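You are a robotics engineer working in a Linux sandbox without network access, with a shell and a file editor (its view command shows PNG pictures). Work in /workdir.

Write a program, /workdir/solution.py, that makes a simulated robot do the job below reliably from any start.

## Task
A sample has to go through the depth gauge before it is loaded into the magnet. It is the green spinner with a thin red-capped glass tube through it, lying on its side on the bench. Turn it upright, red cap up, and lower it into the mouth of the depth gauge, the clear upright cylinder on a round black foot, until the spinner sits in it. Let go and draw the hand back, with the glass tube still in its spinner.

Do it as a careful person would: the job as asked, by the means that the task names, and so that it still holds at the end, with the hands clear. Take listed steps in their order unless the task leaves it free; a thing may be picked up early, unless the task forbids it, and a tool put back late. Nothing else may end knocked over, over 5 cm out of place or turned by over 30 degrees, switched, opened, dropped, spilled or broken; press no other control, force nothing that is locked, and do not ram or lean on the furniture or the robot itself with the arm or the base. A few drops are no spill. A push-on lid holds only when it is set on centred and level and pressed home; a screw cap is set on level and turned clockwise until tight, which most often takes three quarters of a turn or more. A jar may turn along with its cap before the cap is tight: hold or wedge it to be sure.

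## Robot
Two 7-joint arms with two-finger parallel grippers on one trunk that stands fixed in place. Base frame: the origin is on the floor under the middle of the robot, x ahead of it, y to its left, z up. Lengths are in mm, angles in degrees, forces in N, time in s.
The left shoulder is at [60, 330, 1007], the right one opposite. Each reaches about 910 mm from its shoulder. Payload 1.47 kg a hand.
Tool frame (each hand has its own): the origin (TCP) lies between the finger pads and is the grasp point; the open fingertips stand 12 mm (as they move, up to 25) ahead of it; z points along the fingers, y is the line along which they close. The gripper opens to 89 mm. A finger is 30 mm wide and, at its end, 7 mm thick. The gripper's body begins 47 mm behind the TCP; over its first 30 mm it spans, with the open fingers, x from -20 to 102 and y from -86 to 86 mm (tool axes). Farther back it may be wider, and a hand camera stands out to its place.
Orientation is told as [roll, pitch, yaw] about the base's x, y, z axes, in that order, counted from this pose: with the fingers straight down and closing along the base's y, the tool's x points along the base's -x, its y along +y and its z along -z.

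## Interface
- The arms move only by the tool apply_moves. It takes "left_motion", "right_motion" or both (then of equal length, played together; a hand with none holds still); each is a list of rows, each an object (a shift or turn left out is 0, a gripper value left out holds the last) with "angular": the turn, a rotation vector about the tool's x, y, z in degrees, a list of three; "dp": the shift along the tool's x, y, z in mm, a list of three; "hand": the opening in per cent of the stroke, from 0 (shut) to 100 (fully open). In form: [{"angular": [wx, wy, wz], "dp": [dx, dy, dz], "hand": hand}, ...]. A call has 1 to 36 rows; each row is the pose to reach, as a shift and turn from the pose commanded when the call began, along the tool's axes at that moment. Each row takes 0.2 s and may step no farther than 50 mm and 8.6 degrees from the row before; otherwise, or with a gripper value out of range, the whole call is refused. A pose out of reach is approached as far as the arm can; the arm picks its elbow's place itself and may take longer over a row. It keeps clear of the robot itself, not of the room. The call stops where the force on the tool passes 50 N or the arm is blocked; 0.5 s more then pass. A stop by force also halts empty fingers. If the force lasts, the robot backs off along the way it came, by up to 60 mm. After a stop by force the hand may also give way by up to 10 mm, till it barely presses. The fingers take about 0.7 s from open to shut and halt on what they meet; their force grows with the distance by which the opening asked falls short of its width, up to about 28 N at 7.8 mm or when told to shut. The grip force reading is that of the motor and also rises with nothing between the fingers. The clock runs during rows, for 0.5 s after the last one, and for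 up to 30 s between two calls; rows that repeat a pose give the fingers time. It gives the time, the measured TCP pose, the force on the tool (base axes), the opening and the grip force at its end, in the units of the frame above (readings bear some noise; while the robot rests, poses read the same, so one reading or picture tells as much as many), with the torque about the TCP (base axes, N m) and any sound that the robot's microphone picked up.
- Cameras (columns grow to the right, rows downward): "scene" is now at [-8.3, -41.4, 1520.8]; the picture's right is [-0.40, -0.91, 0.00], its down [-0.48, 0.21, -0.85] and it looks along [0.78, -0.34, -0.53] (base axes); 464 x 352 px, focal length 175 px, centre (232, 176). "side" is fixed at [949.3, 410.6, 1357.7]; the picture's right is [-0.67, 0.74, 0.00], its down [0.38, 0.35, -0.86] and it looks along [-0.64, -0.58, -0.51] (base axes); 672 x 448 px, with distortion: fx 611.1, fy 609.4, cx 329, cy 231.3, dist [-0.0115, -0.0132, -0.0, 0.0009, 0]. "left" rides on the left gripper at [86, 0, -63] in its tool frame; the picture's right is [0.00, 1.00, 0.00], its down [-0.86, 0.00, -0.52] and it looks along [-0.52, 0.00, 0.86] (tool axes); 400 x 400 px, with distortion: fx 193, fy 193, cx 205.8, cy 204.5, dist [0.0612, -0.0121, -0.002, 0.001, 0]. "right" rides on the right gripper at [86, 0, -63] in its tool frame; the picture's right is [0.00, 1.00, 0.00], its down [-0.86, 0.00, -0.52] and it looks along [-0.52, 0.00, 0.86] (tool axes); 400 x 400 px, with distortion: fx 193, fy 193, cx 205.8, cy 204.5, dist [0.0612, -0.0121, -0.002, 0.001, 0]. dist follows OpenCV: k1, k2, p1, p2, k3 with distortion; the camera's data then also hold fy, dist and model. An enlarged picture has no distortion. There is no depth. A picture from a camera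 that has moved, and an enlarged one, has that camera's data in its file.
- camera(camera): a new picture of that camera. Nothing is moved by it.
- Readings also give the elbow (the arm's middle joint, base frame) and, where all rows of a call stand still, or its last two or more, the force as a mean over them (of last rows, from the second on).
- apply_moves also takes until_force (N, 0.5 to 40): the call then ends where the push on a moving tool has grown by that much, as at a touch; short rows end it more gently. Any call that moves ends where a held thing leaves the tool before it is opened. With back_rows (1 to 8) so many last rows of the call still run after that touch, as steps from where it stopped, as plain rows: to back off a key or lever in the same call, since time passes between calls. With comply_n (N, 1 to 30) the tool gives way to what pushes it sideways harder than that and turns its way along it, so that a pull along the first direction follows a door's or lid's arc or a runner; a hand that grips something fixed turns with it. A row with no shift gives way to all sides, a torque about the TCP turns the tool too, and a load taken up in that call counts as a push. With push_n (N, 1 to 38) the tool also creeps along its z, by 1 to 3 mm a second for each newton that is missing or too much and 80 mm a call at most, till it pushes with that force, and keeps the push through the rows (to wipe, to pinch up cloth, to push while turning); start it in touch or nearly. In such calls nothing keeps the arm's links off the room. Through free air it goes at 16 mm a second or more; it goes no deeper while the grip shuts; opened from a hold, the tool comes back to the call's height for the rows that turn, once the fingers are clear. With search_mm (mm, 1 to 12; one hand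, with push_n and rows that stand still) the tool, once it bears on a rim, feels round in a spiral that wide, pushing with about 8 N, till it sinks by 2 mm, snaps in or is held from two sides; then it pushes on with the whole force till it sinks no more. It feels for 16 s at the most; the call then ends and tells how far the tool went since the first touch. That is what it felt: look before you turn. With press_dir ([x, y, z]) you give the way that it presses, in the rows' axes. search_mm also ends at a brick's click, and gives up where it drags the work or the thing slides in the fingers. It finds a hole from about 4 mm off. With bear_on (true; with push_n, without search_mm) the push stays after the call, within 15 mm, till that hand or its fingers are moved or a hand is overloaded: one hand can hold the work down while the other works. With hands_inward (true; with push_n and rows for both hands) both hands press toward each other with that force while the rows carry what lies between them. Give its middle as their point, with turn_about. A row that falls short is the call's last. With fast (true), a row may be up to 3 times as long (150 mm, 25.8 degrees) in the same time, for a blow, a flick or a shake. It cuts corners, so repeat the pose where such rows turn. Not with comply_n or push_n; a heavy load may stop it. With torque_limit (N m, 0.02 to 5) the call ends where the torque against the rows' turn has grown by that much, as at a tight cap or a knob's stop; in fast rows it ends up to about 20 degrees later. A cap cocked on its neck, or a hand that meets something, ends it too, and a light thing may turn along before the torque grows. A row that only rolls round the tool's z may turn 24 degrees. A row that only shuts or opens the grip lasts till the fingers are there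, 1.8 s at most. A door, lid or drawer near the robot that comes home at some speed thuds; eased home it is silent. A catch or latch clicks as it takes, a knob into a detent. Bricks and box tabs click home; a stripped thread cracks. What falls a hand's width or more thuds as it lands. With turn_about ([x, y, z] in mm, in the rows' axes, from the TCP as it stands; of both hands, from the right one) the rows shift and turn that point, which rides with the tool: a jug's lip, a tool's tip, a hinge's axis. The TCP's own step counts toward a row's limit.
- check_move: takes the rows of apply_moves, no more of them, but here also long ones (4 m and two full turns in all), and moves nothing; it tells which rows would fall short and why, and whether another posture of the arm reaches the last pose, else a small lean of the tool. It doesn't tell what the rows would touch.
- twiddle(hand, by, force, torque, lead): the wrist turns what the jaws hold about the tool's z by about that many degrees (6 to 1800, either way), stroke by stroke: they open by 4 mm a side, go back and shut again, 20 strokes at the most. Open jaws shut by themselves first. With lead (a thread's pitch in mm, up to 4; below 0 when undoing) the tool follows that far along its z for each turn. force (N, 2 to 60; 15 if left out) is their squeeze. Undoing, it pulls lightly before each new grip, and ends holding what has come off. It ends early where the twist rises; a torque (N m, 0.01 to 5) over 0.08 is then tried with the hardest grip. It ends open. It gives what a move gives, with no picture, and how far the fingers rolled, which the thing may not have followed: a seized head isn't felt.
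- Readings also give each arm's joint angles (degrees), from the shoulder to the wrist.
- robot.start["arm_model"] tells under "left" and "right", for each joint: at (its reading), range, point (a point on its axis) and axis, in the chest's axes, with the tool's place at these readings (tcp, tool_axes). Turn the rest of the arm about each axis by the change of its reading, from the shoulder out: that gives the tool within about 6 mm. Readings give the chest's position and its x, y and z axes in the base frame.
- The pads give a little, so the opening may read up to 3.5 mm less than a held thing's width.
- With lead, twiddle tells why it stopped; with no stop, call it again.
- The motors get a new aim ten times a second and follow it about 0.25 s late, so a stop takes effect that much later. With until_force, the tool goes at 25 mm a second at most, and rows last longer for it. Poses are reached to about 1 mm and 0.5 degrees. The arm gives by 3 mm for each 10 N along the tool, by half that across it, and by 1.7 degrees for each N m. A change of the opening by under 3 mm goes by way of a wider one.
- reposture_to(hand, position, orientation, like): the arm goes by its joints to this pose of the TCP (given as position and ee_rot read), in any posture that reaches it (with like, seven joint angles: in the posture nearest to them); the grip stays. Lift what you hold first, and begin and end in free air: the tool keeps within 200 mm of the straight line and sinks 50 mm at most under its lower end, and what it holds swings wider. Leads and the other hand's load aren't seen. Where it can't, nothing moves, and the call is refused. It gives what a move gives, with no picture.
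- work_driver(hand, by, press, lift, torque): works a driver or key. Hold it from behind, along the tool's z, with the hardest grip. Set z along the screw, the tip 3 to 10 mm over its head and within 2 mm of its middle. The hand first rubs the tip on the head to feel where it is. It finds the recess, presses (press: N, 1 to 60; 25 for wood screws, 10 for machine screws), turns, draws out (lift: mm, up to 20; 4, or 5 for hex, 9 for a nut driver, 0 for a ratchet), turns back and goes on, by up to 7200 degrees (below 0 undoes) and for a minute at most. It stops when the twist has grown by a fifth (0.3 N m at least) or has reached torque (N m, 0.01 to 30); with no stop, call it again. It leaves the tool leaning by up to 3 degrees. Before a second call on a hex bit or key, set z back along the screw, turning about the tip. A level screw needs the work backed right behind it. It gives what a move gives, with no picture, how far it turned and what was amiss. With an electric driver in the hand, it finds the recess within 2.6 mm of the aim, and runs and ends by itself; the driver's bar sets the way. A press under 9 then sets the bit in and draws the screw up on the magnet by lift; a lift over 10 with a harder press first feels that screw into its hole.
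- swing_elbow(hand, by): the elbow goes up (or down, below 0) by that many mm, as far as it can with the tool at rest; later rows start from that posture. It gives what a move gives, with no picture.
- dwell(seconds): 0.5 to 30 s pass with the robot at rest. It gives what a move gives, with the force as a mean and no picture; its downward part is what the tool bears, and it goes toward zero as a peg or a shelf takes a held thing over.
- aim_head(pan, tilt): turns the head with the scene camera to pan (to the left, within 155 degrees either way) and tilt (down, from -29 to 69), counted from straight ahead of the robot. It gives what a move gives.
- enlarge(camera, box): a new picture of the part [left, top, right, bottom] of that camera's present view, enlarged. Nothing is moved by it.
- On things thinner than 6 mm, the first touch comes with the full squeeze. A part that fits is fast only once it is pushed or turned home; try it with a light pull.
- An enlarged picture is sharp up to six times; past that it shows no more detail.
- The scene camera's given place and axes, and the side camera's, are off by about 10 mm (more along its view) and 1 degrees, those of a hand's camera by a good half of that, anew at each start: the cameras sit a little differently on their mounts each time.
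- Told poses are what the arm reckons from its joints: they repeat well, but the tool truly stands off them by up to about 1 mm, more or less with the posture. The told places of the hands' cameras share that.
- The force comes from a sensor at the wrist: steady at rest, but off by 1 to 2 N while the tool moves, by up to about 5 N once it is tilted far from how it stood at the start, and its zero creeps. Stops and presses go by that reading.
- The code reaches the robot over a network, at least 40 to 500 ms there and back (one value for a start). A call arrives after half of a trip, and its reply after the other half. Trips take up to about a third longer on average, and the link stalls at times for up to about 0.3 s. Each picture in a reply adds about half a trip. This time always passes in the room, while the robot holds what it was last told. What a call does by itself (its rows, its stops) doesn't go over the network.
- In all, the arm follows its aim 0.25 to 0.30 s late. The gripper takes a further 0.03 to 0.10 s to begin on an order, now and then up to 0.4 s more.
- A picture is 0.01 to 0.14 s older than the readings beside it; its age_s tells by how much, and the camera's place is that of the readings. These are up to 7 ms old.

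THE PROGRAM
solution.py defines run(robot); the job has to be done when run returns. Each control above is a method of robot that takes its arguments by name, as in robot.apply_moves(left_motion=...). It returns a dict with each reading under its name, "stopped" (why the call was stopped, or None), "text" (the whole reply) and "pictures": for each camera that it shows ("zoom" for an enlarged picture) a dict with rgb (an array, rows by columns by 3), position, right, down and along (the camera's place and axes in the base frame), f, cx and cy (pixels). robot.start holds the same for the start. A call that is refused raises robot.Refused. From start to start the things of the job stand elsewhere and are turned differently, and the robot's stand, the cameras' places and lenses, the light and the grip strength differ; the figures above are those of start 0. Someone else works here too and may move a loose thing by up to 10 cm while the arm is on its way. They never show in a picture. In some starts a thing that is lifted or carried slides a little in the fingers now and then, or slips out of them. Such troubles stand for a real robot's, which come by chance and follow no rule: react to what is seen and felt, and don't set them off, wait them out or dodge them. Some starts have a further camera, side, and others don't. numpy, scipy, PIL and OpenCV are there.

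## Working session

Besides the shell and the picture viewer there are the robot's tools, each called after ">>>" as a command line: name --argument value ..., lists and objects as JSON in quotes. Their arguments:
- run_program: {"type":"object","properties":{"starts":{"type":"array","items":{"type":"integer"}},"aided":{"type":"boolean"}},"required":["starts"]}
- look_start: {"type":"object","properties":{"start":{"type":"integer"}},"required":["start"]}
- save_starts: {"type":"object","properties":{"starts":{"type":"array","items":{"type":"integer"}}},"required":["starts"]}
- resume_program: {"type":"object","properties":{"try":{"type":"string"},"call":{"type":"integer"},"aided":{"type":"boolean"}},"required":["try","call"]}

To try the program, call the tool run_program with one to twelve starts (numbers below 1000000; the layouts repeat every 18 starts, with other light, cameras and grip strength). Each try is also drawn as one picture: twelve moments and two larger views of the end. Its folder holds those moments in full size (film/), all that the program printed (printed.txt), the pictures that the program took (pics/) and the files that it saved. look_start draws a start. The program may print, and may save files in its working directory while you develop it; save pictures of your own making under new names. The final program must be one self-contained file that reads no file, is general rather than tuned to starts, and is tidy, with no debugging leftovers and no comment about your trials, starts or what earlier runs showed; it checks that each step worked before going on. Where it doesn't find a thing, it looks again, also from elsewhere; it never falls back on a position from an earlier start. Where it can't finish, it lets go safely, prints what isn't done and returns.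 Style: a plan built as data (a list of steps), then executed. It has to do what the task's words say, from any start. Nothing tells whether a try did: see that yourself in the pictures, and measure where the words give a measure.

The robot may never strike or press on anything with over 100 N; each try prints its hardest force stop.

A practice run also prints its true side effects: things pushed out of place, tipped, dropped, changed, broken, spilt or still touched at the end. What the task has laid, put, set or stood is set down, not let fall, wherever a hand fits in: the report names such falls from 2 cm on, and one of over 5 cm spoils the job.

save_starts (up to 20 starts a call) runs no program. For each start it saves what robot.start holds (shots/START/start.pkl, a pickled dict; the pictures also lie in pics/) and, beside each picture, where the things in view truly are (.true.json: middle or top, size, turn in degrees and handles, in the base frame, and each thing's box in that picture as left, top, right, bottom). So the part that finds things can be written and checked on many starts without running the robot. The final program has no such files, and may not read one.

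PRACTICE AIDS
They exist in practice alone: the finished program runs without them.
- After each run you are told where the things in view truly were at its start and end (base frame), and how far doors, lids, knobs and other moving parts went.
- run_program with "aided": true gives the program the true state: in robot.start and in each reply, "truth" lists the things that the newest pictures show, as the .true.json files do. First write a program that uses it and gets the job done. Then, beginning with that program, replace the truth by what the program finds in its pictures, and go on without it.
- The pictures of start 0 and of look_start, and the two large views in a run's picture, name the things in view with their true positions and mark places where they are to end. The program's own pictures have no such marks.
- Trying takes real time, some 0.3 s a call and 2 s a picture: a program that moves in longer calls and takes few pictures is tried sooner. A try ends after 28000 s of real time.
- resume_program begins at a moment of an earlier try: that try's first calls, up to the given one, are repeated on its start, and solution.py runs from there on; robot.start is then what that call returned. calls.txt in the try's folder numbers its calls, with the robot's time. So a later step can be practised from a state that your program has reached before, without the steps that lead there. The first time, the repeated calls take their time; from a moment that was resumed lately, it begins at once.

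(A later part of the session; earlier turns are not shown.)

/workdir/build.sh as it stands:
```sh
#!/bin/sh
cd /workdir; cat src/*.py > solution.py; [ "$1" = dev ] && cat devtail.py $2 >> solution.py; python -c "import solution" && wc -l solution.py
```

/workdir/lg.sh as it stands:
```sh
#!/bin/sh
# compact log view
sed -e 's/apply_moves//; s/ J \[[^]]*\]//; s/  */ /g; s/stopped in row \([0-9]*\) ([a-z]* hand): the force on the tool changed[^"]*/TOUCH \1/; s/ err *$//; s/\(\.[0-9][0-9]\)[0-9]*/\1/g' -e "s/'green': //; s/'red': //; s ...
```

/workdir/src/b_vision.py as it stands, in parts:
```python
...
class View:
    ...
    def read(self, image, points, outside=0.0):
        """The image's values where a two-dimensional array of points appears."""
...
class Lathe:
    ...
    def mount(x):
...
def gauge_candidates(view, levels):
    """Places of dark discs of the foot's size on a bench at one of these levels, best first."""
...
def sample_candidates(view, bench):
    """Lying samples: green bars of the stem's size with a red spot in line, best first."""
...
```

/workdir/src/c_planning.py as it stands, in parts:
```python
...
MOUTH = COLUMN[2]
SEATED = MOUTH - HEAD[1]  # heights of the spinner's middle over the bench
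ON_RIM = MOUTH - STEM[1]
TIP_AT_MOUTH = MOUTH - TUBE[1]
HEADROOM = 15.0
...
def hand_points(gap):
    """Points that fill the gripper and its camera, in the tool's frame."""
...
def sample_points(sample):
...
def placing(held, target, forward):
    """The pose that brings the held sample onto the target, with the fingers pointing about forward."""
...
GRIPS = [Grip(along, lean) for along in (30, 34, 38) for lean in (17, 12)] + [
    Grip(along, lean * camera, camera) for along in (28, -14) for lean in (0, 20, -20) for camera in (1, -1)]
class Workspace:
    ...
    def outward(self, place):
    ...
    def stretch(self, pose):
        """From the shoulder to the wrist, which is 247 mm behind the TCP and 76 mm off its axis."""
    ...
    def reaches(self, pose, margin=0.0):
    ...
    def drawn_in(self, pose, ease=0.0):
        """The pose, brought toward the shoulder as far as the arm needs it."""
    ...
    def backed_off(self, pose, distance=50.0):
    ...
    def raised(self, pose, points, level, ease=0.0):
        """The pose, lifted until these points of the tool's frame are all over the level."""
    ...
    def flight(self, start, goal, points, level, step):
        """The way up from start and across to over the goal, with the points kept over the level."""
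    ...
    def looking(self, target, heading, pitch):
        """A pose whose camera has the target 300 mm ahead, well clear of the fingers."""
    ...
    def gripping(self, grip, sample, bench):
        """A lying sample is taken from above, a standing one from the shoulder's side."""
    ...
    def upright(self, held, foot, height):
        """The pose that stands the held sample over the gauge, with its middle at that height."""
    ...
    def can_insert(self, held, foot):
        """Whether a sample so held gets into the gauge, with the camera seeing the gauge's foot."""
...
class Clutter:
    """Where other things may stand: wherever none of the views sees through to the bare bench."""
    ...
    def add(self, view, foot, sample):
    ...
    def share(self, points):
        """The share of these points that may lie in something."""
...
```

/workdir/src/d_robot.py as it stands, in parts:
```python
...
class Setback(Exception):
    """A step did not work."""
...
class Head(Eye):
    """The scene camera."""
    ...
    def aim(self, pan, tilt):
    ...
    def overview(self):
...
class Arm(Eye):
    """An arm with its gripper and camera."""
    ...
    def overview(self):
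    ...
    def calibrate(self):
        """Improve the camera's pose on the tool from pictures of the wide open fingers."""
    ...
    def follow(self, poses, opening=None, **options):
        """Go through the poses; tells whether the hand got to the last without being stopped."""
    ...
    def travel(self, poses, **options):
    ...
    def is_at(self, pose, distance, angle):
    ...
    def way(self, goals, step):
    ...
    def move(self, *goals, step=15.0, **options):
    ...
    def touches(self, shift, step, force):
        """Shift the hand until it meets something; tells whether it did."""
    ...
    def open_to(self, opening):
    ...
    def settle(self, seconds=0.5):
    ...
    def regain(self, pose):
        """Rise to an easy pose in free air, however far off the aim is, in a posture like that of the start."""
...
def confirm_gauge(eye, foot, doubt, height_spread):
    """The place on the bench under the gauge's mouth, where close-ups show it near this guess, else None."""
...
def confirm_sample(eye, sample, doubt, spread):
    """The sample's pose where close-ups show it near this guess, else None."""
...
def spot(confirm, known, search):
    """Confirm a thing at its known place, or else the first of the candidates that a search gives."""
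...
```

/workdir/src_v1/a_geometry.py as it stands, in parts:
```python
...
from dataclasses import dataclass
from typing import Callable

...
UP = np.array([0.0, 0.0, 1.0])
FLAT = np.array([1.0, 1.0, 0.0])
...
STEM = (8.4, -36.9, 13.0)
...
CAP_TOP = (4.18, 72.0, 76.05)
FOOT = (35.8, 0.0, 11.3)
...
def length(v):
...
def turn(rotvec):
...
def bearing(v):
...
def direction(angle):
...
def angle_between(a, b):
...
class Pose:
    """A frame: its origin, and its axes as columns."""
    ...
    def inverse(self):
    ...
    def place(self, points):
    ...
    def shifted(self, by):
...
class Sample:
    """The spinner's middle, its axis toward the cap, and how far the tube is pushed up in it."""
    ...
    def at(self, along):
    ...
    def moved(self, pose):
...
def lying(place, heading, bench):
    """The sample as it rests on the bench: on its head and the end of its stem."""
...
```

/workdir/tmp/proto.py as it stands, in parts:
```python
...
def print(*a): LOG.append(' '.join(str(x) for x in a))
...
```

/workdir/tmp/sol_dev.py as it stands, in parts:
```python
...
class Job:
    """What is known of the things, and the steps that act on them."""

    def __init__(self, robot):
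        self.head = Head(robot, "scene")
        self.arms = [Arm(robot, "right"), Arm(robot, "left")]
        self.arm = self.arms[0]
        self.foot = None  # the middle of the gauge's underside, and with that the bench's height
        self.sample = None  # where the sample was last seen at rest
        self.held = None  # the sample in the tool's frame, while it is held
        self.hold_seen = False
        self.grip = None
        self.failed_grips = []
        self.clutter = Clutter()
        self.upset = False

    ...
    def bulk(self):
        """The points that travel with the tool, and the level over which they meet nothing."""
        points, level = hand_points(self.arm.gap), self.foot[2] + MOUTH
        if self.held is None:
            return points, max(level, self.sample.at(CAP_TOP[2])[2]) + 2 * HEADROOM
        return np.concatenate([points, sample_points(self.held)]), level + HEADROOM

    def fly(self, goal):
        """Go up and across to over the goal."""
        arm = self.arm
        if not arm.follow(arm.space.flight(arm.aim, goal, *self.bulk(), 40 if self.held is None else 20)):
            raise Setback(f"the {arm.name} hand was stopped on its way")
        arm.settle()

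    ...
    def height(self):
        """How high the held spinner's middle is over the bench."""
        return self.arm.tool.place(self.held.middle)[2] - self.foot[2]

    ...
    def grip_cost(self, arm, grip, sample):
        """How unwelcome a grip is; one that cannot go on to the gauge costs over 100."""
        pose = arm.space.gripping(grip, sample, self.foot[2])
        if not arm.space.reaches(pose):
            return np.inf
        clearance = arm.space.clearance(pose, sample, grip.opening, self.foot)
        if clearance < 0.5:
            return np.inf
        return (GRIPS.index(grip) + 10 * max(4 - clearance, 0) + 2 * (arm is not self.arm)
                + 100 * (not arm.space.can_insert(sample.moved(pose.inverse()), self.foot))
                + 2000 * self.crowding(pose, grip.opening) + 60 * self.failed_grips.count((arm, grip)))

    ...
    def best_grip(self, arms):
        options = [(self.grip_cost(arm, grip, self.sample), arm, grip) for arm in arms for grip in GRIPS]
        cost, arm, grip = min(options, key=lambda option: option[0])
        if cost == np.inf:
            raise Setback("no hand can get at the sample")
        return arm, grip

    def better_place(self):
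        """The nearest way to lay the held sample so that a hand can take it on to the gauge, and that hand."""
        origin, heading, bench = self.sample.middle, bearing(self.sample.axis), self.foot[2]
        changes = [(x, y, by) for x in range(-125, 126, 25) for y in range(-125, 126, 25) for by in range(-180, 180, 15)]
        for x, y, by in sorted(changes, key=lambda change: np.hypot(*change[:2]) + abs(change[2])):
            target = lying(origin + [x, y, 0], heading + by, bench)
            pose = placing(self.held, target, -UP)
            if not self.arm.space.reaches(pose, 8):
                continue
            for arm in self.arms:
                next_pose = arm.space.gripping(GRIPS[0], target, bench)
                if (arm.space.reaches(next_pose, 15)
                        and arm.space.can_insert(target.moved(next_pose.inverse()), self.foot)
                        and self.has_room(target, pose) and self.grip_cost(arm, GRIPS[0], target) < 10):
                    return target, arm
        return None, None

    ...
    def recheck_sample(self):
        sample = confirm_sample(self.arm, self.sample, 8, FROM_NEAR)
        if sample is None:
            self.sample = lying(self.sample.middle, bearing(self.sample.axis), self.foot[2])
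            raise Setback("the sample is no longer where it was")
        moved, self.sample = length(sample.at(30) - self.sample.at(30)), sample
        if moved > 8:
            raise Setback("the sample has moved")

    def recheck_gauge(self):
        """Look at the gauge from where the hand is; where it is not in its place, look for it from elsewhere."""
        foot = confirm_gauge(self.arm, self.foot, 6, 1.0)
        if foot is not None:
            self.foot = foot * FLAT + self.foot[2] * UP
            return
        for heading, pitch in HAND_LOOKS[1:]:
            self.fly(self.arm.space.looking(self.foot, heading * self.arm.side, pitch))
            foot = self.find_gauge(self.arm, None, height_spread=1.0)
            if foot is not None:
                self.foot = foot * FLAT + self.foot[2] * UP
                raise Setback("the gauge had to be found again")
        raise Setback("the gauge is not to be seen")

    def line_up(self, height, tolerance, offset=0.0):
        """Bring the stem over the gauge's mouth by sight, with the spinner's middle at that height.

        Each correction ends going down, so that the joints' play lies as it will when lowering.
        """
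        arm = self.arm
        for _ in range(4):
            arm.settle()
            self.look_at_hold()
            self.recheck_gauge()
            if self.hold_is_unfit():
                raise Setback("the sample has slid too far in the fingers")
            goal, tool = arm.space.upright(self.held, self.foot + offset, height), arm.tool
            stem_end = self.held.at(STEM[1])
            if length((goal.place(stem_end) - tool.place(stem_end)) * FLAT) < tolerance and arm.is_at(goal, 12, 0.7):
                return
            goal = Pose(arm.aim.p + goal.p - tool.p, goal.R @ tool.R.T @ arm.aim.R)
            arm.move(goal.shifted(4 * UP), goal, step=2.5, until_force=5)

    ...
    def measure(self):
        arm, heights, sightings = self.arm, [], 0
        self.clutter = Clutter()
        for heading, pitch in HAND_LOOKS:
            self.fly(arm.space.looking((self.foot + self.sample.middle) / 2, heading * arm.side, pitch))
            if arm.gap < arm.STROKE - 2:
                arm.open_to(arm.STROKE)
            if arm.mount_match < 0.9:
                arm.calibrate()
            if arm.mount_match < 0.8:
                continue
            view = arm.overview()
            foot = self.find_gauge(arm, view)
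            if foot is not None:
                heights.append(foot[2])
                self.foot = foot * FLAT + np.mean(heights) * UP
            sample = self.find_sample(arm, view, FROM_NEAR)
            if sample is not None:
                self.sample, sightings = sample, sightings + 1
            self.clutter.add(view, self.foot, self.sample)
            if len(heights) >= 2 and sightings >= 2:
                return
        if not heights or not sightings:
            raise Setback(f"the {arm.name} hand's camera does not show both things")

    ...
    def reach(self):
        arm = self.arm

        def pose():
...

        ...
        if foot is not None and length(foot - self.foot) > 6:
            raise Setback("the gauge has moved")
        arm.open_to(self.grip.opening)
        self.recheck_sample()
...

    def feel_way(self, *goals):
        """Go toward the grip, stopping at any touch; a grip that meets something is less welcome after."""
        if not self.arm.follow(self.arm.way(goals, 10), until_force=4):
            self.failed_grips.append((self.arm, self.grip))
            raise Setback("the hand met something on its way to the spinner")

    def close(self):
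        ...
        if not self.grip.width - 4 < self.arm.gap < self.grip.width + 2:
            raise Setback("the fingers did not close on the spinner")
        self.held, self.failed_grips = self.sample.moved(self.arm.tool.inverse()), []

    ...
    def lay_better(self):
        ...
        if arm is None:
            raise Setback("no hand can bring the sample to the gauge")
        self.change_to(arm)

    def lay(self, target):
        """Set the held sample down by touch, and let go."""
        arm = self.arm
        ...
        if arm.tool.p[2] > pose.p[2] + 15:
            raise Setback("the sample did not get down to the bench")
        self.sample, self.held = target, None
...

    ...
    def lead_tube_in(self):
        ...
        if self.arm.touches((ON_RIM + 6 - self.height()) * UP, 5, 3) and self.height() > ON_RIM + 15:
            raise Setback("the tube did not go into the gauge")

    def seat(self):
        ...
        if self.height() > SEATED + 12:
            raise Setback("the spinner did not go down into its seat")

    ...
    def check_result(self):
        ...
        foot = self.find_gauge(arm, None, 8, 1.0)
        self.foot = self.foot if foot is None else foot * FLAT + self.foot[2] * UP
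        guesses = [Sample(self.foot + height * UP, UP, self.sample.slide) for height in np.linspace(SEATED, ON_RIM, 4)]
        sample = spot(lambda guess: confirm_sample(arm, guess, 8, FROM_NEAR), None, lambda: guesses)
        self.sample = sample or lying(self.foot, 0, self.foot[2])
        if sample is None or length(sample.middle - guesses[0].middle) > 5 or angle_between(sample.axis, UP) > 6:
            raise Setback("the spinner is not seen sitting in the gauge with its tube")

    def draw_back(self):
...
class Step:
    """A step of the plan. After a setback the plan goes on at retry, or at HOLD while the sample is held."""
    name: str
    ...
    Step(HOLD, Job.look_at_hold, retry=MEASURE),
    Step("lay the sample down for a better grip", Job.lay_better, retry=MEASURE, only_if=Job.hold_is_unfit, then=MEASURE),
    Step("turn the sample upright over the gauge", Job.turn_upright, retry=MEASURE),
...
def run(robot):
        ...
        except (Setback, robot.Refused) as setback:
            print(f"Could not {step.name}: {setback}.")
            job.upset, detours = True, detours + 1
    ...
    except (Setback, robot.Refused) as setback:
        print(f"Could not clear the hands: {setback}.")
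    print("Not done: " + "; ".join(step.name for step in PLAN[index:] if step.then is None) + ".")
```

```bash
cd /workdir && ./lg.sh 008_start27 | cut -c1-220 | head -150
```

```text
STEP move the hands out of the view
 3.0 right 12 [ -28.86 -158.01 42.05] -> [379.5, -330.1, 1152.4] F [-0.4, 0.0, 0.0] gap 88.8
 6.0 left 12 [-17.65 181.02 -43.9 ] -> [380.0, 330.1, 1152.1] F [0.4, 0.0, 0.0] gap 88.8
STEP find the gauge and the sample
 7.1 aim_head right 0 {'pan': 0, 'tilt': 43} -> [379.6, -329.8, 1152.5] F [-0.1, 0.0, 0.1] gap 88.8
 8.2 dwell right 0 {'seconds': 0.5} -> [379.6, -329.8, 1152.5] F [0.0, 0.0, 0.0] gap 88.8
 G#1 [622. 4. 840.] -> [659.47 4.85 806.94] 0.88
 S#2 [584.35 -23.77 818.34] -> [586.15 -21.73 816.17] [ 0.09 -0.99 0.08] -0.3 {1.0, 0.98, 0.96}
STEP measure the gauge and the sample from close by
 15.1 right 28 [300.76 192.13 127.14] -> [572.4, -29.1, 1025.7] F [0.3, -0.5, -0.3] gap 88.8
 16.2 dwell right 0 {'seconds': 0.5} -> [572.2, -29.4, 1025.2] F [0.7, -0.3, -0.3] gap 88.8
 M#4 [ 8.02 6.43 -4.67] [0.24 0.07 0.1 ] 0.99
 G#6 [659.47 4.85 806.94] -> [666.64 -10.4 801.08] 0.87
 G#7 [666.64 -10.4 801.08] -> [666.65 -10.36 801.06] 0.87
 S#8 [586.15 -21.73 816.17] -> [593.1 -34.21 807.61] [ 0.09 -0.99 0.1 ] 0.8 {0.85, 0.96, 0.0}
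 S#9 [593.1 -34.21 807.61] -> [591.73 -35.59 813.46] [ 0.1 -0.99 0.09] -0.3 {0.96, 0.98, 1.0}
 20.4 right 14 [-23.96 40.01 16.9 ] -> [546.2, 7.6, 1002.6] F [0.9, -0.1, -1.3] gap 88.8
 21.5 dwell right 0 {'seconds': 0.5} -> [546.5, 7.3, 1002.4] F [0.9, 0.1, -1.4] gap 88.8
 G#11 [666.65 -10.36 801.06] -> [667.48 -11.09 801.11] 0.85
 S#12 [591.73 -35.59 813.46] -> [592.72 -35.95 811.68] [ 0.1 -0.99 0.08] 0.0 {0.95, 0.81, 0.96}
STEP choose a hand and a grip
STEP reach for the spinner
 24.9 right 12 [50.9 70.45 66.34] -> [597.3, -85.6, 977.3] F [-0.8, 0.5, 0.3] gap 88.8
 25.9 dwell right 0 {'seconds': 0.5} -> [598.3, -86.7, 977.6] F [-0.6, 0.1, 0.6] gap 88.8
 G#13 [667.48 -11.09 801.08] -> [667.35 -10.34 801.47] 0.9
 27.4 right 2 [0. 0. 0.] 38.20 -> [598.3, -86.7, 977.6] F [-0.5, 0.2, 0.7] gap 34.4
 S#14 [592.72 -35.95 811.68] -> [592.56 -35.81 812.86] [ 0.1 -0.99 0.08] -0.1 {0.82, 1.0, 0.98}
 32.0 right 10 {uf4} [20.92 0.12 96.23] -> [597.2, -85.8, 878.9] F [-0.5, 0.2, 0.6] gap 34.4
 S#15 [592.56 -35.81 812.86] -> [592.85 -36.65 812.81] [ 0.09 -0.99 0.09] -0.2 {0.98, 1.0, 0.98}
 34.6 right 6 {uf4} [-0.05 -0.1 45.96] -> [596.4, -76.0, 833.5] F [-0.5, 0.3, 0.5] gap 34.4
 36.6 right 7 {uf3} [1.66 0. 7.83] -> [597.1, -76.0, 828.4] F [-0.5, 0.2, 1.2] gap 34.4 ["TOUCH 7"] 
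 37.3 right 1 [-0.41 -0. -1.96] -> [597.1, -75.9, 830.6] F [-0.4, 0.1, 0.6] gap 34.4
STEP grip the spinner
 38.5 right 2 [0. 0. 0.] 16.85 -> [597.1, -75.9, 830.6] F [-0.4, 0.1, 0.5] gap 24.4
STEP lift the sample
 39.9 right 4 [ -6.22 0. -29.35] -> [596.8, -76.0, 861.1] F [-0.5, 0.0, 0.6] gap 15.1 ['heard: thud'] 
STEP see how the sample sits in the fingers
PRINT Could not see how the sample sits in the fingers: the sample has slipped out of the fingers.
 41.9 dwell right 0 {'seconds': 1.5} -> [596.7, -76.0, 860.7] F [-0.4, 0.1, 0.6] gap 15.1
 43.1 right 2 [0. 0. 0.] 38.20 -> [596.7, -76.0, 860.7] F [-0.5, 0.3, 0.6] gap 34.4
STEP measure the gauge and the sample from close by
 46.5 right 13 [ -68.94 10.83 -148.51] -> [582.1, -41.0, 1019.1] F [0.9, -0.5, -0.6] gap 34.4
 47.5 dwell right 0 {'seconds': 0.5} -> [582.4, -40.8, 1019.8] F [0.6, -0.3, -0.3] gap 34.4
 48.9 right 2 [0. 0. 0.] 100.0 -> [582.4, -40.8, 1019.8] F [0.6, -0.3, -0.3] gap 88.8
 G#17 [667.48 -11.09 801.08] -> [666.93 -10.23 801.25] 0.75
 S#18 [592.45 -36.72 812.48] -> [592.45 -36.72 812.48] [ 0.09 -0.99 0.08] 0.0 {0.0, 0.0, 0.0}
 S#19 [621.03 -27.92 812.65] -> [619.3 -27.86 813.72] [ 0.22 -0.97 0.09] -0.2 {0.89, 0.98, 1.0}
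 52.8 right 14 [-37.5 44.72 8.1 ] -> [560.4, 11.5, 1002.3] F [0.4, 0.0, -0.9] gap 88.8
 53.9 dwell right 0 {'seconds': 0.5} -> [560.5, 11.4, 1002.2] F [0.5, -0.1, -0.9] gap 88.8
 G#21 [666.93 -10.23 801.25] -> [667.03 -10.83 800.82] 0.92
 S#22 [619.3 -27.86 813.72] -> [619.74 -28.05 812.06] [ 0.22 -0.97 0.08] 0.0 {1.0, 0.8, 0.96}
STEP choose a hand and a grip
STEP reach for the spinner
 57.3 right 11 [65.82 62.49 77.16] -> [631.8, -81.3, 977.1] F [-0.8, 0.0, 0.4] gap 88.8
 58.4 dwell right 0 {'seconds': 0.5} -> [631.8, -81.1, 977.3] F [-0.8, 0.1, 0.7] gap 88.8
 G#23 [666.93 -11.23 801.04] -> [667.12 -10. 801.51] 0.96
 60.3 right 2 [0. 0. 0.] 38.20 -> [631.8, -81.1, 977.3] F [-0.7, 0.1, 0.6] gap 34.4
 S#24 [619.74 -28.05 812.06] -> [620.07 -28.48 814.07] [ 0.22 -0.97 0.09] -0.3 {0.9, 1.0, 0.98}
 64.9 right 10 {uf4} [20.8 -0.35 94.99] -> [632.3, -80.8, 879.2] F [-0.6, -0.1, 0.6] gap 34.4
 S#25 [620.07 -28.48 814.07] -> [620.55 -28.99 813.65] [ 0.22 -0.97 0.09] -0.3 {0.95, 1.0, 0.98}
 67.5 right 6 {uf4} [-0.18 -0.22 46.32] -> [630.3, -71.4, 834.4] F [-0.4, 0.1, 0.9] gap 34.4
 69.7 right 7 {uf3} [1.63 0. 7.83] -> [630.7, -71.4, 828.8] F [-0.8, -0.2, 1.5] gap 34.4 ["TOUCH 7"] 
 70.4 right 1 [-0.41 -0. -1.96] -> [630.8, -71.5, 830.9] F [-0.4, 0.1, 0.6] gap 34.4
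STEP grip the spinner
 71.6 right 2 [0. 0. 0.] 16.85 -> [630.7, -71.5, 830.8] F [-0.5, 0.1, 0.6] gap 24.4
STEP lift the sample
 73.0 right 4 [ -6.12 -0. -29.37] -> [630.3, -71.5, 861.5] F [-0.6, 0.1, 0.5] gap 24.4
STEP see how the sample sits in the fingers
 S#26 [620.15 -28.99 844.35] -> [620.28 -28.51 843.7 ] [ 0.23 -0.97 0.08] -0.3 {1.0, 1.0, 0.85} err held [-39.52 0.43 26.52] 16.7
STEP turn the sample upright over the gauge
 74.9 right 23 [ -94.72 -35.62 -222.35] -> [631.1, -71.7, 956.2] F [-1.0, -0.3, 1.4] gap 15.1 ['stopped in row 7 (right hand): the held thing left the tool; the commanded pose is now the measured one'] 
PRINT Could not turn the sample upright over the gauge: the right hand was stopped on its way.
 77.0 dwell right 0 {'seconds': 1.5} -> [630.2, -71.3, 955.1] F [-0.4, 0.2, 0.6] gap 15.1
 78.2 right 2 [0. 0. 0.] 38.20 -> [630.2, -71.3, 955.1] F [-0.5, 0.2, 0.7] gap 34.4
STEP measure the gauge and the sample from close by
 80.7 right 9 [-50.4 39.8 -54.65] -> [583.1, -43.3, 1018.4] F [0.9, -0.4, -1.1] gap 34.4
 81.8 dwell right 0 {'seconds': 0.5} -> [583.0, -42.6, 1019.1] F [0.7, -0.2, -0.5] gap 34.4
 83.2 right 2 [0. 0. 0.] 100.0 -> [583.0, -42.6, 1019.0] F [0.8, -0.2, -0.5] gap 88.8
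 G#28 [666.93 -11.23 801.04] -> [666.94 -10.07 801.47] 0.85
 S#29 [620.23 -28.3 812.44] -> [612.58 -29.69 813.48] [ 0.17 -0.98 0.08] -0.2 {0.89, 0.96, 1.0}
 S#30 [612.58 -29.69 813.48] -> [612.57 -29.67 813.41] [ 0.17 -0.98 0.08] -0.2 {0.93, 0.98, 1.0}
 87.0 right 14 [-36.35 49.56 8.41] -> [556.9, 10.6, 1001.5] F [1.0, 0.4, -1.1] gap 88.8
 88.1 dwell right 0 {'seconds': 0.5} -> [556.9, 10.8, 1001.6] F [0.8, 0.0, -1.3] gap 88.8
 G#32 [666.94 -10.07 801.47] -> [667.37 -10.82 801.12] 0.88
 S#33 [612.57 -29.67 813.41] -> [613.12 -30.24 812.06] [ 0.17 -0.98 0.08] 0.1 {0.96, 0.83, 0.96}
STEP choose a hand and a grip
STEP reach for the spinner
 91.4 right 11 [62.18 66.17 74.23] -> [622.2, -84.5, 976.5] F [-0.2, 0.3, 0.7] gap 88.8
 92.5 dwell right 0 {'seconds': 0.5} -> [622.0, -84.3, 976.2] F [-0.2, 0.2, 0.4] gap 88.8
 G#34 [667.14 -11.17 801.29] -> [667.22 -10.13 801.34] 0.95
 93.9 right 2 [0. 0. 0.] 38.20 -> [622.0, -84.3, 976.2] F [0.0, 0.1, 0.6] gap 33.6
 S#35 [613.12 -30.24 812.06] -> [613.04 -30.42 813.55] [ 0.18 -0.98 0.09] -0.2 {0.86, 1.0, 0.98}
 98.5 right 10 {uf4} [20.83 -0.02 95.89] -> [621.4, -84.0, 878.3] F [-0.3, 0.2, 0.5] gap 33.6
 S#36 [613.04 -30.42 813.55] -> [613.39 -31.44 813.51] [ 0.17 -0.98 0.09] -0.3 {0.98, 1.0, 0.98}
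 101.1 right 6 {uf4} [ 0.15 -0.03 45.77] -> [619.7, -74.5, 832.9] F [-0.2, 0.0, 0.3] gap 33.6
 102.9 right 7 {uf3} [1.63 0. 7.83] -> [620.0, -74.3, 828.7] F [-0.4, 0.2, 0.9] gap 33.6 ["TOUCH 6"] 
 103.7 right 1 [-0.41 -0. -1.96] -> [620.0, -74.1, 831.0] F [-0.1, 0.1, 0.4] gap 33.6
STEP grip the spinner
 105.0 right 2 [0. 0. 0.] 16.85 -> [620.0, -74.1, 831.0] F [-0.2, 0.1, 0.3] gap 25.2
STEP lift the sample
 106.4 right 4 [ -6.13 -0. -29.37] -> [619.7, -74.5, 860.2] F [-0.2, 0.1, 0.3] gap 25.2
STEP see how the sample sits in the fingers
 S#37 [613.09 -31.84 842.71] -> [612.53 -31.09 842.44] [ 0.16 -0.98 0.08] -0.3 {1.0, 1.0, 0.9} err held [-39.35 -0.49 26.52] 16.6
STEP turn the sample upright over the gauge
 112.2 right 24 [ -97.86 -42.89 -221.87] -> [654.3, -17.2, 1098.2] F [-0.5, 0.8, -0.1] gap 25.2
 113.2 dwell right 0 {'seconds': 0.5} -> [654.4, -17.4, 1098.0] F [-0.2, 0.3, -0.2] gap 25.2
STEP lead the tube into the gauge's mouth
 114.3 dwell right 0 {'seconds': 0.5} -> [654.4, -17.4, 1098.0] F [-0.3, 0.3, -0.2] gap 25.2
 S#38 [ 666.73 -11.04 1052.62] -> [ 666.97 -10.98 1052.48] [0.01 0. 1. ] -0.3 {1.0, 1.0, 0.77} err held [-39.41 -0.43 26.79] 16.6
 G#39 [667.14 -11.17 801.29] -> [668. -9.42 801.71] 0.96
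 118.3 right 16 {uf3} [-74.05 -1.28 22.08] -> [653.8, -17.4, 1020.3] F [0.3, 0.6, -0.1] gap 25.2
STEP lower the spinner into its seat
 119.4 dwell right 0 {'seconds': 0.5} -> [653.7, -17.3, 1020.4] F [-0.1, 0.6, -0.3] gap 25.2
 S#40 [666.32 -10.96 974.88] -> [666.33 -10.97 974.91] [0. 0. 1.] -0.3 {1.0, 1.0, 0.79} err held [-39.39 -0.42 26.79] 16.7
 G#41 [667.77 -9.97 801.29] -> [668.24 -10.39 801.14] 0.8
 121.0 right 4 {uf5} [0.55 0.67 1.15] -> [655.4, -17.3, 1020.5] F [-0.4, 0.5, -0.1] gap 25.2
 122.0 dwell right 0 {'seconds': 0.5} -> [655.5, -17.5, 1020.7] F [-0.3, 0.4, -0.3] gap 25.2
 S#42 [668.45 -10.78 975.35] -> [668.46 -10.79 975.33] [-0. -0. 1.] -0.3 {1.0, 1.0, 0.79} err held [-39.41 -0.4 26.8 ] 16.7
 G#43 [667.93 -10.77 801.29] -> [668. -10.49 801.02] 0.81
 123.7 right 4 {uf5} [-0.18 -0.4 -0.39] -> [654.7, -17.0, 1020.9] F [-0.3, 0.5, 0.0] gap 25.2
 124.8 dwell right 0 {'seconds': 0.5} -> [654.8, -17.0, 1021.0] F [-0.5, 0.5, -0.1] gap 25.2
 S#44 [667.76 -10.29 975.63] -> [667.76 -10.3 975.64] [-0. -0. 1.] -0.3 {1.0, 1.0, 0.79} err held [-39.4 -0.39 26.79] 16.7
 G#45 [667.75 -10.82 801.29] -> [668.19 -10.3 800.98] 0.8
 126.4 right 4 {uf5} [-0.3 0.29 0.32] -> [655.4, -17.5, 1019.9] F [-0.1, 0.3, 0.0] gap 25.2
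 127.4 dwell right 0 {'seconds': 0.5} -> [655.3, -17.4, 1020.0] F [-0.1, 0.5, -0.2] gap 25.2
 S#46 [667.85 -11.1 974.47] -> [667.85 -11.1 974.48] [0.01 0.01 1. ] -0.3 {1.0, 1.0, 0.79} err held [-39.39 -0.38 26.78] 16.7
 G#47 [667.93 -10.63 801.29] -> [668.26 -10.44 800.89] 0.81
 129.0 right 4 {uf5} [ 0.58 -0.13 -0.2 ] -> [654.9, -16.8, 1020.6] F [-0.2, 0.5, -0.3] gap 25.2
 135.8 right 31 {uf3} [-59.35 -0.95 17.5 ] -> [655.6, -16.9, 964.8] F [0.0, 0.6, 0.5] gap 25.2 ["TOUCH 31"] 
 S#48 [668.41 -10.42 919.38] -> [668.44 -10.47 919.35] [-0. 0. 1.] -0.3 {1.0, 1.0, 0.81} err held [-39.42 -0.32 26.79] 16.7
STEP let go
 137.1 right 2 [0. 0. 0.] 61.79 -> [654.5, -17.0, 964.8] F [-0.1, 0.6, 0.1] gap 54.4
 138.9 right 6 [ -0. -0. -80.] -> [587.0, -52.4, 987.3] F [-0.1, 0.7, 0.1] gap 54.8
STEP check that the spinner sits in the gauge with its tube
 140.2 right 2 [0. 0. 0.] 100.0 -> [587.4, -52.7, 987.1] F [-0.1, 0.3, 0.1] gap 88.3
 G#49 [668.01 -10.75 801.29] -> [668.06 -11. 799.79] 0.86
 S#50 [668.06 -11. 919.29] -> [668.38 -10.84 918.65] [-0.01 -0.01 1. ] -0.2 {0.79, 1.0, 0.85}
STEP draw the hand back
 145.1 right 16 [ 67.07 150.85 -345.95] -> [380.3, -330.3, 1152.9] F [0.7, -0.4, -0.3] gap 88.8
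 146.2 dwell right 0 {'seconds': 0.5} -> [380.5, -330.3, 1153.0] F [0.4, 0.0, -0.2] gap 88.8
PRINT Done: the spinner sits upright in the depth gauge with its tube, and the hands are clear.
```

```bash
cd /workdir && cat > src/e_job.py <<'E'


# ---------------------------------------------------------------------------- the job

HEAD_AIMS = [(0, 43), (0, 58), (25, 45), (-25, 45), (0, 30), (45, 55), (-45, 55)]  # pan, tilt
HAND_LOOKS = [(0, 35), (75, 25), (120, 15), (-120, 15), (-60, 25)]  # heading away from the other arm, pitch
BENCH_LEVELS = np.arange(640, 961, 40)
FEELING = [np.zeros(3)] + [radius * direction(angle + 25 * radius)
                           for radius in (1.2, 2.2) for angle in (0, 180, 60, 240, 120, 300)]

# How far a sample may be from a guess: along it, sideways, up; yaw, pitch; the tube's slide.
FROM_AFAR = (30, 30, 5, 20, 1, 3)
FROM_NEAR = (20, 20, 10, 20, 5, 3)
IN_HAND = (10, 10, 10, 10, 10, 0.01)


class Job:
    """What is known of the things, and the steps that act on them."""

    def __init__(self, robot):
        self.head = Head(robot, "scene")
        self.arms = [Arm(robot, "right"), Arm(robot, "left")]
        self.arm = self.arms[0]
        self.foot = None  # the middle of the gauge's underside, and with that the bench's height
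        self.sample = None  # where the sample rests, or last did
        self.held = None  # the sample in the tool's frame, while it is held
        self.seen = False  # whether the last look showed the sample there
        self.lowered = False  # whether the hand has set it into the gauge
        self.grip = None
        self.failed_grips = []
        self.clutter = Clutter()

    # ------------------------------------------------------------------------ moving

    def bulk(self):
        """The points that travel with the tool, and the level over which they meet nothing."""
        points, bench = hand_points(self.arm.gap), self.foot[2]
        if self.held is not None:
            return np.concatenate([points, sample_points(self.held)]), bench + MOUTH + HEADROOM
        highest = self.sample if self.seen else self.standing(ON_RIM)
        return points, max(bench + MOUTH, highest.at(CAP_TOP[2])[2]) + 2 * HEADROOM

    def fly(self, goal):
        """Go up and across to over the goal."""
        arm = self.arm
        arm.travel(arm.space.flight(arm.aim, goal, *self.bulk(), 40 if self.held is None else 20))
        arm.settle()

    def change_to(self, arm):
        if arm is not self.arm:
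            self.fly(self.arm.rest)
            self.arm = arm

    def feel_way(self, *goals):
        """Go toward the grip, stopping at any touch; a grip that meets something is less welcome after."""
        if not self.arm.follow(self.arm.way(goals, 10), until_force=4):
            self.failed_grips.append((self.arm, self.grip))
            raise Setback("the hand met something on its way to the spinner")

    def lower_to(self, height, step, force):
        """Lower the held spinner's middle to that height; tells whether it met something first."""
        met = self.arm.touches((height - self.height()) * UP, step, force)
        self.check_grip()
        return met

    def lay(self, target):
        """Set the held sample down by touch, and let go."""
        arm = self.arm
        pose = placing(self.held, target, arm.space.outward(target.middle) if target.stands else -UP)
        self.fly(pose)
        if arm.follow(arm.way([pose.shifted(8 * UP)], 10), until_force=4):
            arm.touches(-16 * UP, 1.2, 3)
        self.check_grip()
        if arm.tool.p[2] > pose.p[2] + 15:
            raise Setback("the sample did not get down to the bench")
        self.sample, self.held, self.seen = target, None, True
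        arm.follow([arm.aim.shifted(0.5 * UP)] * 3, self.grip.opening)
        arm.move(arm.space.backed_off(arm.aim), step=10)

    # ------------------------------------------------------------------------ looking

    def standing(self, height):
        """The sample upright in the gauge, with the spinner's middle at that height."""
        return Sample(self.foot + height * UP, UP, 0.0 if self.sample is None else self.sample.slide)

    def height(self):
        """How high the held spinner's middle is over the bench."""
        return self.arm.tool.place(self.held.middle)[2] - self.foot[2]

    def lookouts(self):
        """The cameras, brought one after the other to where they overlook the bench."""
        for pan, tilt in HEAD_AIMS:
            self.head.aim(pan, tilt)
            yield self.head
        for arm in self.arms:
            arm.move(arm.lookout, step=40)
            arm.settle()
            yield arm

    def find_gauge(self, eye, view, doubt=14.0, height_spread=40.0):
        levels = BENCH_LEVELS if self.foot is None else self.foot[2:]
        return spot(lambda guess: confirm_gauge(eye, guess, doubt, height_spread), self.foot,
                    lambda: gauge_candidates(view or eye.overview(), levels))

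    def find_sample(self, eye, view, spread):
        """Look for the sample where it was, on the bench and in the gauge; tells whether it was found."""
        in_gauge = [self.standing(height) for height in np.linspace(SEATED, ON_RIM, 4)]
        sample = spot(lambda guess: confirm_sample(eye, guess, 10, spread), self.sample,
                      lambda: sample_candidates(view or eye.overview(), self.foot[2]) + in_gauge)
        self.sample = sample or self.sample
        return sample is not None

    def recheck_sample(self):
        sample = confirm_sample(self.arm, self.sample, 8, FROM_NEAR)
        if sample is None:
            self.seen = False
            self.failed_grips.append((self.arm, self.grip))
            raise Setback("the sample is not seen where it was")
        moved, self.sample = length(sample.at(30) - self.sample.at(30)), sample
        if moved > 8:
            raise Setback("the sample has moved")

    def note_gauge(self, foot):
        moved, self.foot = length((foot - self.foot) * FLAT), foot * FLAT + self.foot[2] * UP
        if moved > 6:
            raise Setback("the gauge has moved")

    def recheck_gauge(self):
        """Look at the gauge from where the hand is; where it is not in its place, look for it from elsewhere."""
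        arm = self.arm
        foot = confirm_gauge(arm, self.foot, 6, 1.0)
        if foot is not None:
            return self.note_gauge(foot)
        for heading, pitch in HAND_LOOKS:
            self.fly(arm.space.looking(self.foot, heading * arm.side, pitch))
            foot = self.find_gauge(arm, None, height_spread=1.0)
            if foot is not None:
                self.note_gauge(foot)
                break
        raise Setback("the gauge is not seen from over its mouth")

    def has_slipped(self):
        return self.held is not None and self.arm.gap < self.grip.width - 5

    def check_grip(self):
        if self.has_slipped():
            raise Setback("the sample has slipped out of the fingers")

    def line_up(self, height, tolerance, offset=0.0):
        """Bring the stem over the gauge's mouth by sight, with the spinner's middle at that height.

        Each correction ends going down, so that the joints' play lies as it will when lowering.
        """
        arm = self.arm
        for _ in range(4):
            self.look_at_hold()
            if self.hold_is_unfit():
                raise Setback("the sample has slid too far in the fingers")
            self.recheck_gauge()
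            goal, tool = arm.space.upright(self.held, self.foot + offset, height), arm.tool
            stem_end = self.held.at(STEM[1])
            miss = length((goal.place(stem_end) - tool.place(stem_end)) * FLAT)
            if miss < tolerance and arm.is_at(goal, 12, 0.7):
                return
            goal = Pose(arm.aim.p + goal.p - tool.p, goal.R @ tool.R.T @ arm.aim.R)
            arm.move(goal.shifted(4 * UP), goal, step=2.5, until_force=5)

    # ------------------------------------------------------------------------ choosing

    def crowding(self, pose, opening):
        points = pose.place(hand_points(opening))
        low = points[points[:, 2] < self.foot[2] + 90]
        return self.clutter.share(low) if len(low) else 0.0

    def grip_cost(self, arm, grip, sample):
        """How unwelcome a grip is; one that cannot go on to the gauge costs over 100."""
        pose = arm.space.gripping(grip, sample, self.foot[2])
        if not arm.space.reaches(pose):
            return np.inf
        clearance = arm.space.clearance(pose, sample, grip.opening, self.foot)
        if clearance < 0.5:
            return np.inf
        held = sample.moved(pose.inverse())
        sight_past_head = length(np.cross(arm.mount.p - held.middle, held.axis))
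        return (GRIPS.index(grip) + 10 * max(4 - clearance, 0) + max(42 - sight_past_head, 0)
                + 2 * (arm is not self.arm) + 100 * (not arm.space.can_insert(held, self.foot))
                + 2000 * self.crowding(pose, grip.opening) + 60 * self.failed_grips.count((arm, grip)))

    def best_grip(self, arms):
        options = [(self.grip_cost(arm, grip, self.sample), arm, grip) for arm in arms for grip in GRIPS]
        cost, arm, grip = min(options, key=lambda option: option[0])
        if cost == np.inf:
            raise Setback("no hand can get at the sample")
        return arm, grip

    def has_room(self, target, pose):
        """Whether the held sample can be laid there with the hand in this pose, and may roll a little."""
        line = sample_points(target) * FLAT + self.foot[2] * UP
        area = np.concatenate([line + aside * np.cross(UP, target.axis) for aside in (-45, -20, 0, 20, 45)])
        return (length(line - self.foot).min() > FOOT[0] + 25 and self.clutter.free(area).all()
                and self.arm.space.clearance(pose, target, self.grip.opening, self.foot) > 10
                and self.crowding(pose, self.grip.opening) < 0.004)

    def better_place(self):
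        """The nearest way to lay the held sample so that a hand can take it on to the gauge, and that hand."""
        origin, heading, bench = self.sample.middle, bearing(self.sample.axis), self.foot[2]
        changes = product(range(-150, 151, 25), range(-150, 151, 25), range(-180, 180, 15))
        for x, y, by in sorted(changes, key=lambda change: np.hypot(*change[:2]) + abs(change[2])):
            target = lying(origin + [x, y, 0], heading + by, bench)
            pose = placing(self.held, target, -UP)
            if not self.arm.space.reaches(pose, 8):
                continue
            for arm in self.arms:
                next_pose = arm.space.gripping(GRIPS[0], target, bench)
                if (arm.space.reaches(next_pose, 15)
                        and arm.space.can_insert(target.moved(next_pose.inverse()), self.foot)
                        and self.has_room(target, pose) and self.grip_cost(arm, GRIPS[0], target) < 20):
                    return target, arm
        return None, None

    # ------------------------------------------------------------------------ conditions

    def sample_is_down(self):
        return not (self.seen and self.sample.stands)

    def hold_is_unfit(self):
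        return not (self.seen and self.arm.space.can_insert(self.held, self.foot))

    # ------------------------------------------------------------------------ steps

    def clear_view(self):
        if self.foot is not None:
            self.fly(self.arm.rest)
        for arm in self.arms:
            arm.move(arm.rest, step=40)

    def survey(self):
        foot, self.seen = None, False
        for eye in self.lookouts():
            view = eye.overview()
            if foot is None:
                foot = self.find_gauge(eye, view)
                self.foot = self.foot if foot is None else foot
            if self.foot is not None and not self.seen:
                self.seen = self.find_sample(eye, view, FROM_AFAR)
            if foot is not None and self.seen:
                break
        if foot is None:
            raise Setback("the gauge is not to be seen")
        self.sample = self.sample or lying(foot, 0, foot[2])
        self.arm = min(self.arms, key=lambda arm: arm.space.stretch(arm.space.gripping(GRIPS[0], self.sample, foot[2])))

    def measure(self):
        arm, heights, sightings = self.arm, [], 0
        self.clutter = Clutter()
        for heading, pitch in HAND_LOOKS:
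            self.fly(arm.space.looking((self.foot + self.sample.middle) / 2, heading * arm.side, pitch))
            if arm.gap < arm.STROKE - 2:
                arm.open_to(arm.STROKE)
            if arm.mount_match < 0.9:
                arm.calibrate()
            if arm.mount_match < 0.8:
                continue
            view = arm.overview()
            foot = self.find_gauge(arm, view)
            if foot is not None:
                heights.append(foot[2])
                self.foot = foot * FLAT + np.mean(heights) * UP
            if self.find_sample(arm, view, FROM_NEAR):
                self.seen, sightings = True, sightings + 1
            self.clutter.add(view, self.foot, self.sample)
            if len(heights) >= 2 and sightings >= 2:
                return
        self.seen = sightings > 0
        if not heights or not self.seen:
            raise Setback(f"the {arm.name} hand's camera does not show both things")

    def choose_grip(self):
        arm, self.grip = self.best_grip(self.arms)
        if arm is not self.arm:
            self.change_to(arm)
            self.measure()
            self.grip = self.best_grip([arm])[1]

    def reach(self):
        arm = self.arm

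        def pose():
            return arm.space.gripping(self.grip, self.sample, self.foot[2])

        self.fly(arm.space.backed_off(pose()))
        foot = self.find_gauge(arm, None, 8, 1.0)
        if foot is not None:
            self.note_gauge(foot)
        self.recheck_sample()
        arm.open_to(self.grip.opening)
        self.feel_way(arm.space.backed_off(pose()))
        self.recheck_sample()
        self.feel_way(arm.space.backed_off(pose(), 25), pose().shifted(4 * UP))
        if self.sample.stands or not arm.touches(-11 * UP, 1.2, 3):
            self.feel_way(pose())
        else:
            arm.move(arm.aim.shifted(1.6 * UP))

    def close(self):
        self.arm.open_to(self.grip.width - 10)
        if not self.grip.width - 4 < self.arm.gap < self.grip.width + 2:
            raise Setback("the fingers did not close on the spinner")
        self.held = self.sample.moved(self.arm.tool.inverse())

    def lift(self):
        self.arm.move(self.arm.space.drawn_in(self.arm.aim.shifted(30 * UP)), step=10)

    def look_at_hold(self):
        self.arm.settle()
        self.check_grip()
        tool, held = self.arm.tool, self.held
        pinch = held.at(self.grip.along)
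        swings = [turn([0, angle, 0]) for angle in (0, 12, -12, 25, -25)]
        sample = confirm_sample(self.arm, held.moved(tool), 5, IN_HAND) or spot(
            lambda guess: confirm_sample(self.arm, guess, 10, FROM_NEAR), None,
            lambda: [held.moved(tool @ Pose(pinch - swing @ pinch, swing)) for swing in swings])
        self.seen = sample is not None and length(np.cross(tool.place(pinch) - sample.middle, sample.axis)) < 20
        if self.seen:
            self.held = sample.moved(tool.inverse())
        self.failed_grips = [] if self.seen else self.failed_grips + [(self.arm, self.grip)]

    def lay_better(self):
        target, arm = self.better_place()
        self.lay(target or self.sample)
        if arm is None:
            raise Setback("no hand can bring the sample to the gauge")
        self.change_to(arm)

    def turn_upright(self):
        self.fly(self.arm.space.upright(self.held, self.foot, TIP_AT_MOUTH - self.held.slide))

    def lead_tube_in(self):
        self.line_up(TIP_AT_MOUTH - self.held.slide + HEADROOM / 2, 1.5)
        if self.lower_to(ON_RIM + 6, 5, 3) and self.height() > ON_RIM + 15:
            raise Setback("the tube did not go into the gauge")

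    def seat(self):
        for offset in FEELING:
            self.line_up(ON_RIM + 6, 0.45, offset)
            self.lower_to(SEATED - 9, 2, 3)
            if self.height() < ON_RIM - 8:
                break
            self.arm.move(self.arm.aim.shifted(6 * UP))
        if self.height() > SEATED + 3:
            self.lower_to(SEATED - 9, 1.5, 5)
        self.look_at_hold()
        if self.height() > SEATED + 12:
            raise Setback("the spinner did not go down into its seat")

    def let_go(self):
        self.sample, self.held, self.seen = self.standing(SEATED), None, False
        self.arm.open_to(55)
        self.arm.move(self.arm.space.backed_off(self.arm.aim, 80))

    def check_result(self):
        arm = self.arm
        arm.open_to(arm.STROKE)
        foot = self.find_gauge(arm, None, 8, 1.0)
        if foot is not None:
            self.note_gauge(foot)
        self.seen = self.find_sample(arm, None, FROM_NEAR)
        off_seat = length(self.sample.middle - self.standing(SEATED).middle)
        if not self.seen or off_seat > 5 or angle_between(self.sample.axis, UP) > 6:
            raise Setback("the spinner is not seen sitting in the gauge with its tube")

    def draw_back(self):
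        self.fly(self.arm.rest)

    # ------------------------------------------------------------------------ after a setback

    def take_stock(self):
        """Find out whether the sample is still held, and bring the arm to a known pose from which it can rise."""
        arm = self.arm
        arm.settle(1.5)
        if not arm.is_at(arm.aim, 4.0, 2.0):
            arm.aim = arm.tool
        if self.has_slipped():
            last = self.held.moved(arm.tool)
            self.sample, self.held, self.seen = lying(last.middle, bearing(last.axis), self.foot[2]), None, False
        if self.held is None and self.grip is not None and arm.gap < arm.STROKE - 2:
            arm.open_to(max(self.grip.opening, arm.gap))
            arm.follow(arm.way([arm.space.backed_off(arm.aim)], 10), until_force=6)
        if arm.astray:
            free = arm.aim if self.foot is None else arm.space.raised(arm.aim, *self.bulk())
            arm.regain(arm.space.drawn_in(free.shifted(60 * UP), 40))

    def give_up(self):
        self.take_stock()
        if self.held is not None:
            self.lay(self.better_place()[0] or self.sample)
        self.clear_view()


@dataclass(frozen=True)
class Step:
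    """A step of the plan. After a setback the plan goes on at retry, or at HOLD while the sample is held."""
    name: str
    action: Callable
    retry: str
    only_if: Callable = None
    then: str = None


CLEAR = "move the hands out of the view"
MEASURE = "measure the gauge and the sample from close by"
HOLD = "see how the sample sits in the fingers"
DRAW_BACK = "draw the hand back"

PLAN = [
    Step(CLEAR, Job.clear_view, retry=CLEAR),
    Step("find the gauge and the sample", Job.survey, retry=CLEAR),
    Step(MEASURE, Job.measure, retry=CLEAR, only_if=Job.sample_is_down),
    Step("choose a hand and a grip", Job.choose_grip, retry=MEASURE),
    Step("reach for the spinner", Job.reach, retry=MEASURE),
    Step("grip the spinner", Job.close, retry=MEASURE),
    Step("lift the sample", Job.lift, retry=MEASURE),
    Step(HOLD, Job.look_at_hold, retry=MEASURE),
    Step("lay the sample down for a better grip", Job.lay_better, retry=MEASURE,
         only_if=Job.hold_is_unfit, then=MEASURE),
    Step("turn the sample upright over the gauge", Job.turn_upright, retry=MEASURE),
    Step("lead the tube into the gauge's mouth", Job.lead_tube_in, retry=MEASURE),
    Step("lower the spinner into its seat", Job.seat, retry=MEASURE),
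    Step("let go", Job.let_go, retry=MEASURE),
    Step("check that the spinner sits in the gauge with its tube", Job.check_result, retry=MEASURE),
    Step(DRAW_BACK, Job.draw_back, retry=DRAW_BACK),
]
MOST_DETOURS = 15


def run(robot):
    job = Job(robot)
    names = [step.name for step in PLAN]
    index, detours, upset = 0, 0, False
    while index < len(PLAN) and detours <= MOST_DETOURS:
        step, jump = PLAN[index], None
        try:
            if upset:
                job.take_stock()
                upset, jump = False, step.retry if job.held is None else HOLD
            elif step.only_if is None or step.only_if(job):
                step.action(job)
                jump = step.then
                detours += jump is not None
            index = index + 1 if jump is None else names.index(jump)
        except (Setback, robot.Refused) as setback:
            print(f"Could not {step.name}: {setback}.")
            upset, detours = True, detours + 1
    if index == len(PLAN):
        print("Done: the spinner sits upright in the depth gauge with its tube, and the hands are clear.")
        return
    try:
        job.give_up()
    except (Setback, robot.Refused) as setback:
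        print(f"Could not clear the hands: {setback}.")
    print("Not done: " + "; ".join(step.name for step in PLAN[index:] if step.then is None) + ".")
E
python - <<'E'
def sub(f,a,b):
    t=open(f).read(); assert t.count(a)==1,(f,a,t.count(a)); open(f,'w').write(t.replace(a,b))
sub('/workdir/src/a_geometry.py','from typing import','from itertools import product\nfrom typing import')
sub('/workdir/src/e_job.py','        self.lowered = False  # whether the hand has set it into the gauge\n','')
E
./build.sh dev
```

```text
1382 solution.py
```

```bash
cd /workdir && cat > ed.py <<'E'
def sub(f,a,b):
    f='/workdir/src/'+{'a':'a_geometry','b':'b_vision','c':'c_planning','d':'d_robot','e':'e_job'}[f]+'.py'
    t=open(f).read(); assert t.count(a)==1,(f,a,t.count(a)); open(f,'w').write(t.replace(a,b))
E
python - <<'E'
from ed import sub
sub('e','''        foot = confirm_gauge(arm, self.foot, 6, 1.0)
        if foot is not None:
            return self.note_gauge(foot)
''','''        foot = self.find_gauge(arm, None, 6, 1.0)
        if foot is not None:
            self.note_gauge(foot)
            return
''')
sub('e','''            self.note_gauge(foot)
        self.recheck_sample()
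        arm.open_to''','''            self.note_gauge(foot)
        arm.open_to''')
sub('e','''        if foot is not None:
            self.note_gauge(foot)
        self.seen = self.find_sample(arm, None, FROM_NEAR)
        off_seat = length(self.sample.middle - self.standing(SEATED).middle)
        if not self.seen or off_seat > 5 or angle_between(self.sample.axis, UP) > 6:
            raise Setback("the spinner is not seen sitting in the gauge with its tube")
''','''        self.foot = self.foot if foot is None else foot * FLAT + self.foot[2] * UP
        self.seen = self.find_sample(arm, None, FROM_NEAR)
        if not self.seen:
            self.measure()
        if length(self.sample.middle - self.standing(SEATED).middle) > 5 or angle_between(self.sample.axis, UP) > 6:
            raise Setback("the spinner does not sit in the gauge")
''')
sub('e','''        if self.held is None and self.grip is not None and arm.gap < arm.STROKE - 2:
            arm.open_to(max(self.grip.opening, arm.gap))
            arm.follow(arm.way([arm.space.backed_off(arm.aim)], 10), until_force=6)
        if arm.astray:
            free = arm.aim if self.foot is None else arm.space.raised(arm.aim, *self.bulk())
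            arm.regain(arm.space.drawn_in(free.shifted(60 * UP), 40))
''','''        if arm.astray:
            free = arm.aim if self.foot is None else arm.space.raised(arm.aim, *self.bulk())
            arm.regain(arm.space.drawn_in(free.shifted(60 * UP), 40))
        elif self.held is None and self.grip is not None and arm.gap < arm.STROKE - 2:
            arm.open_to(max(self.grip.opening, arm.gap))
            arm.follow(arm.way([arm.space.backed_off(arm.aim)], 10), until_force=6)
''')
E
./build.sh dev
```

```text
1382 solution.py
```

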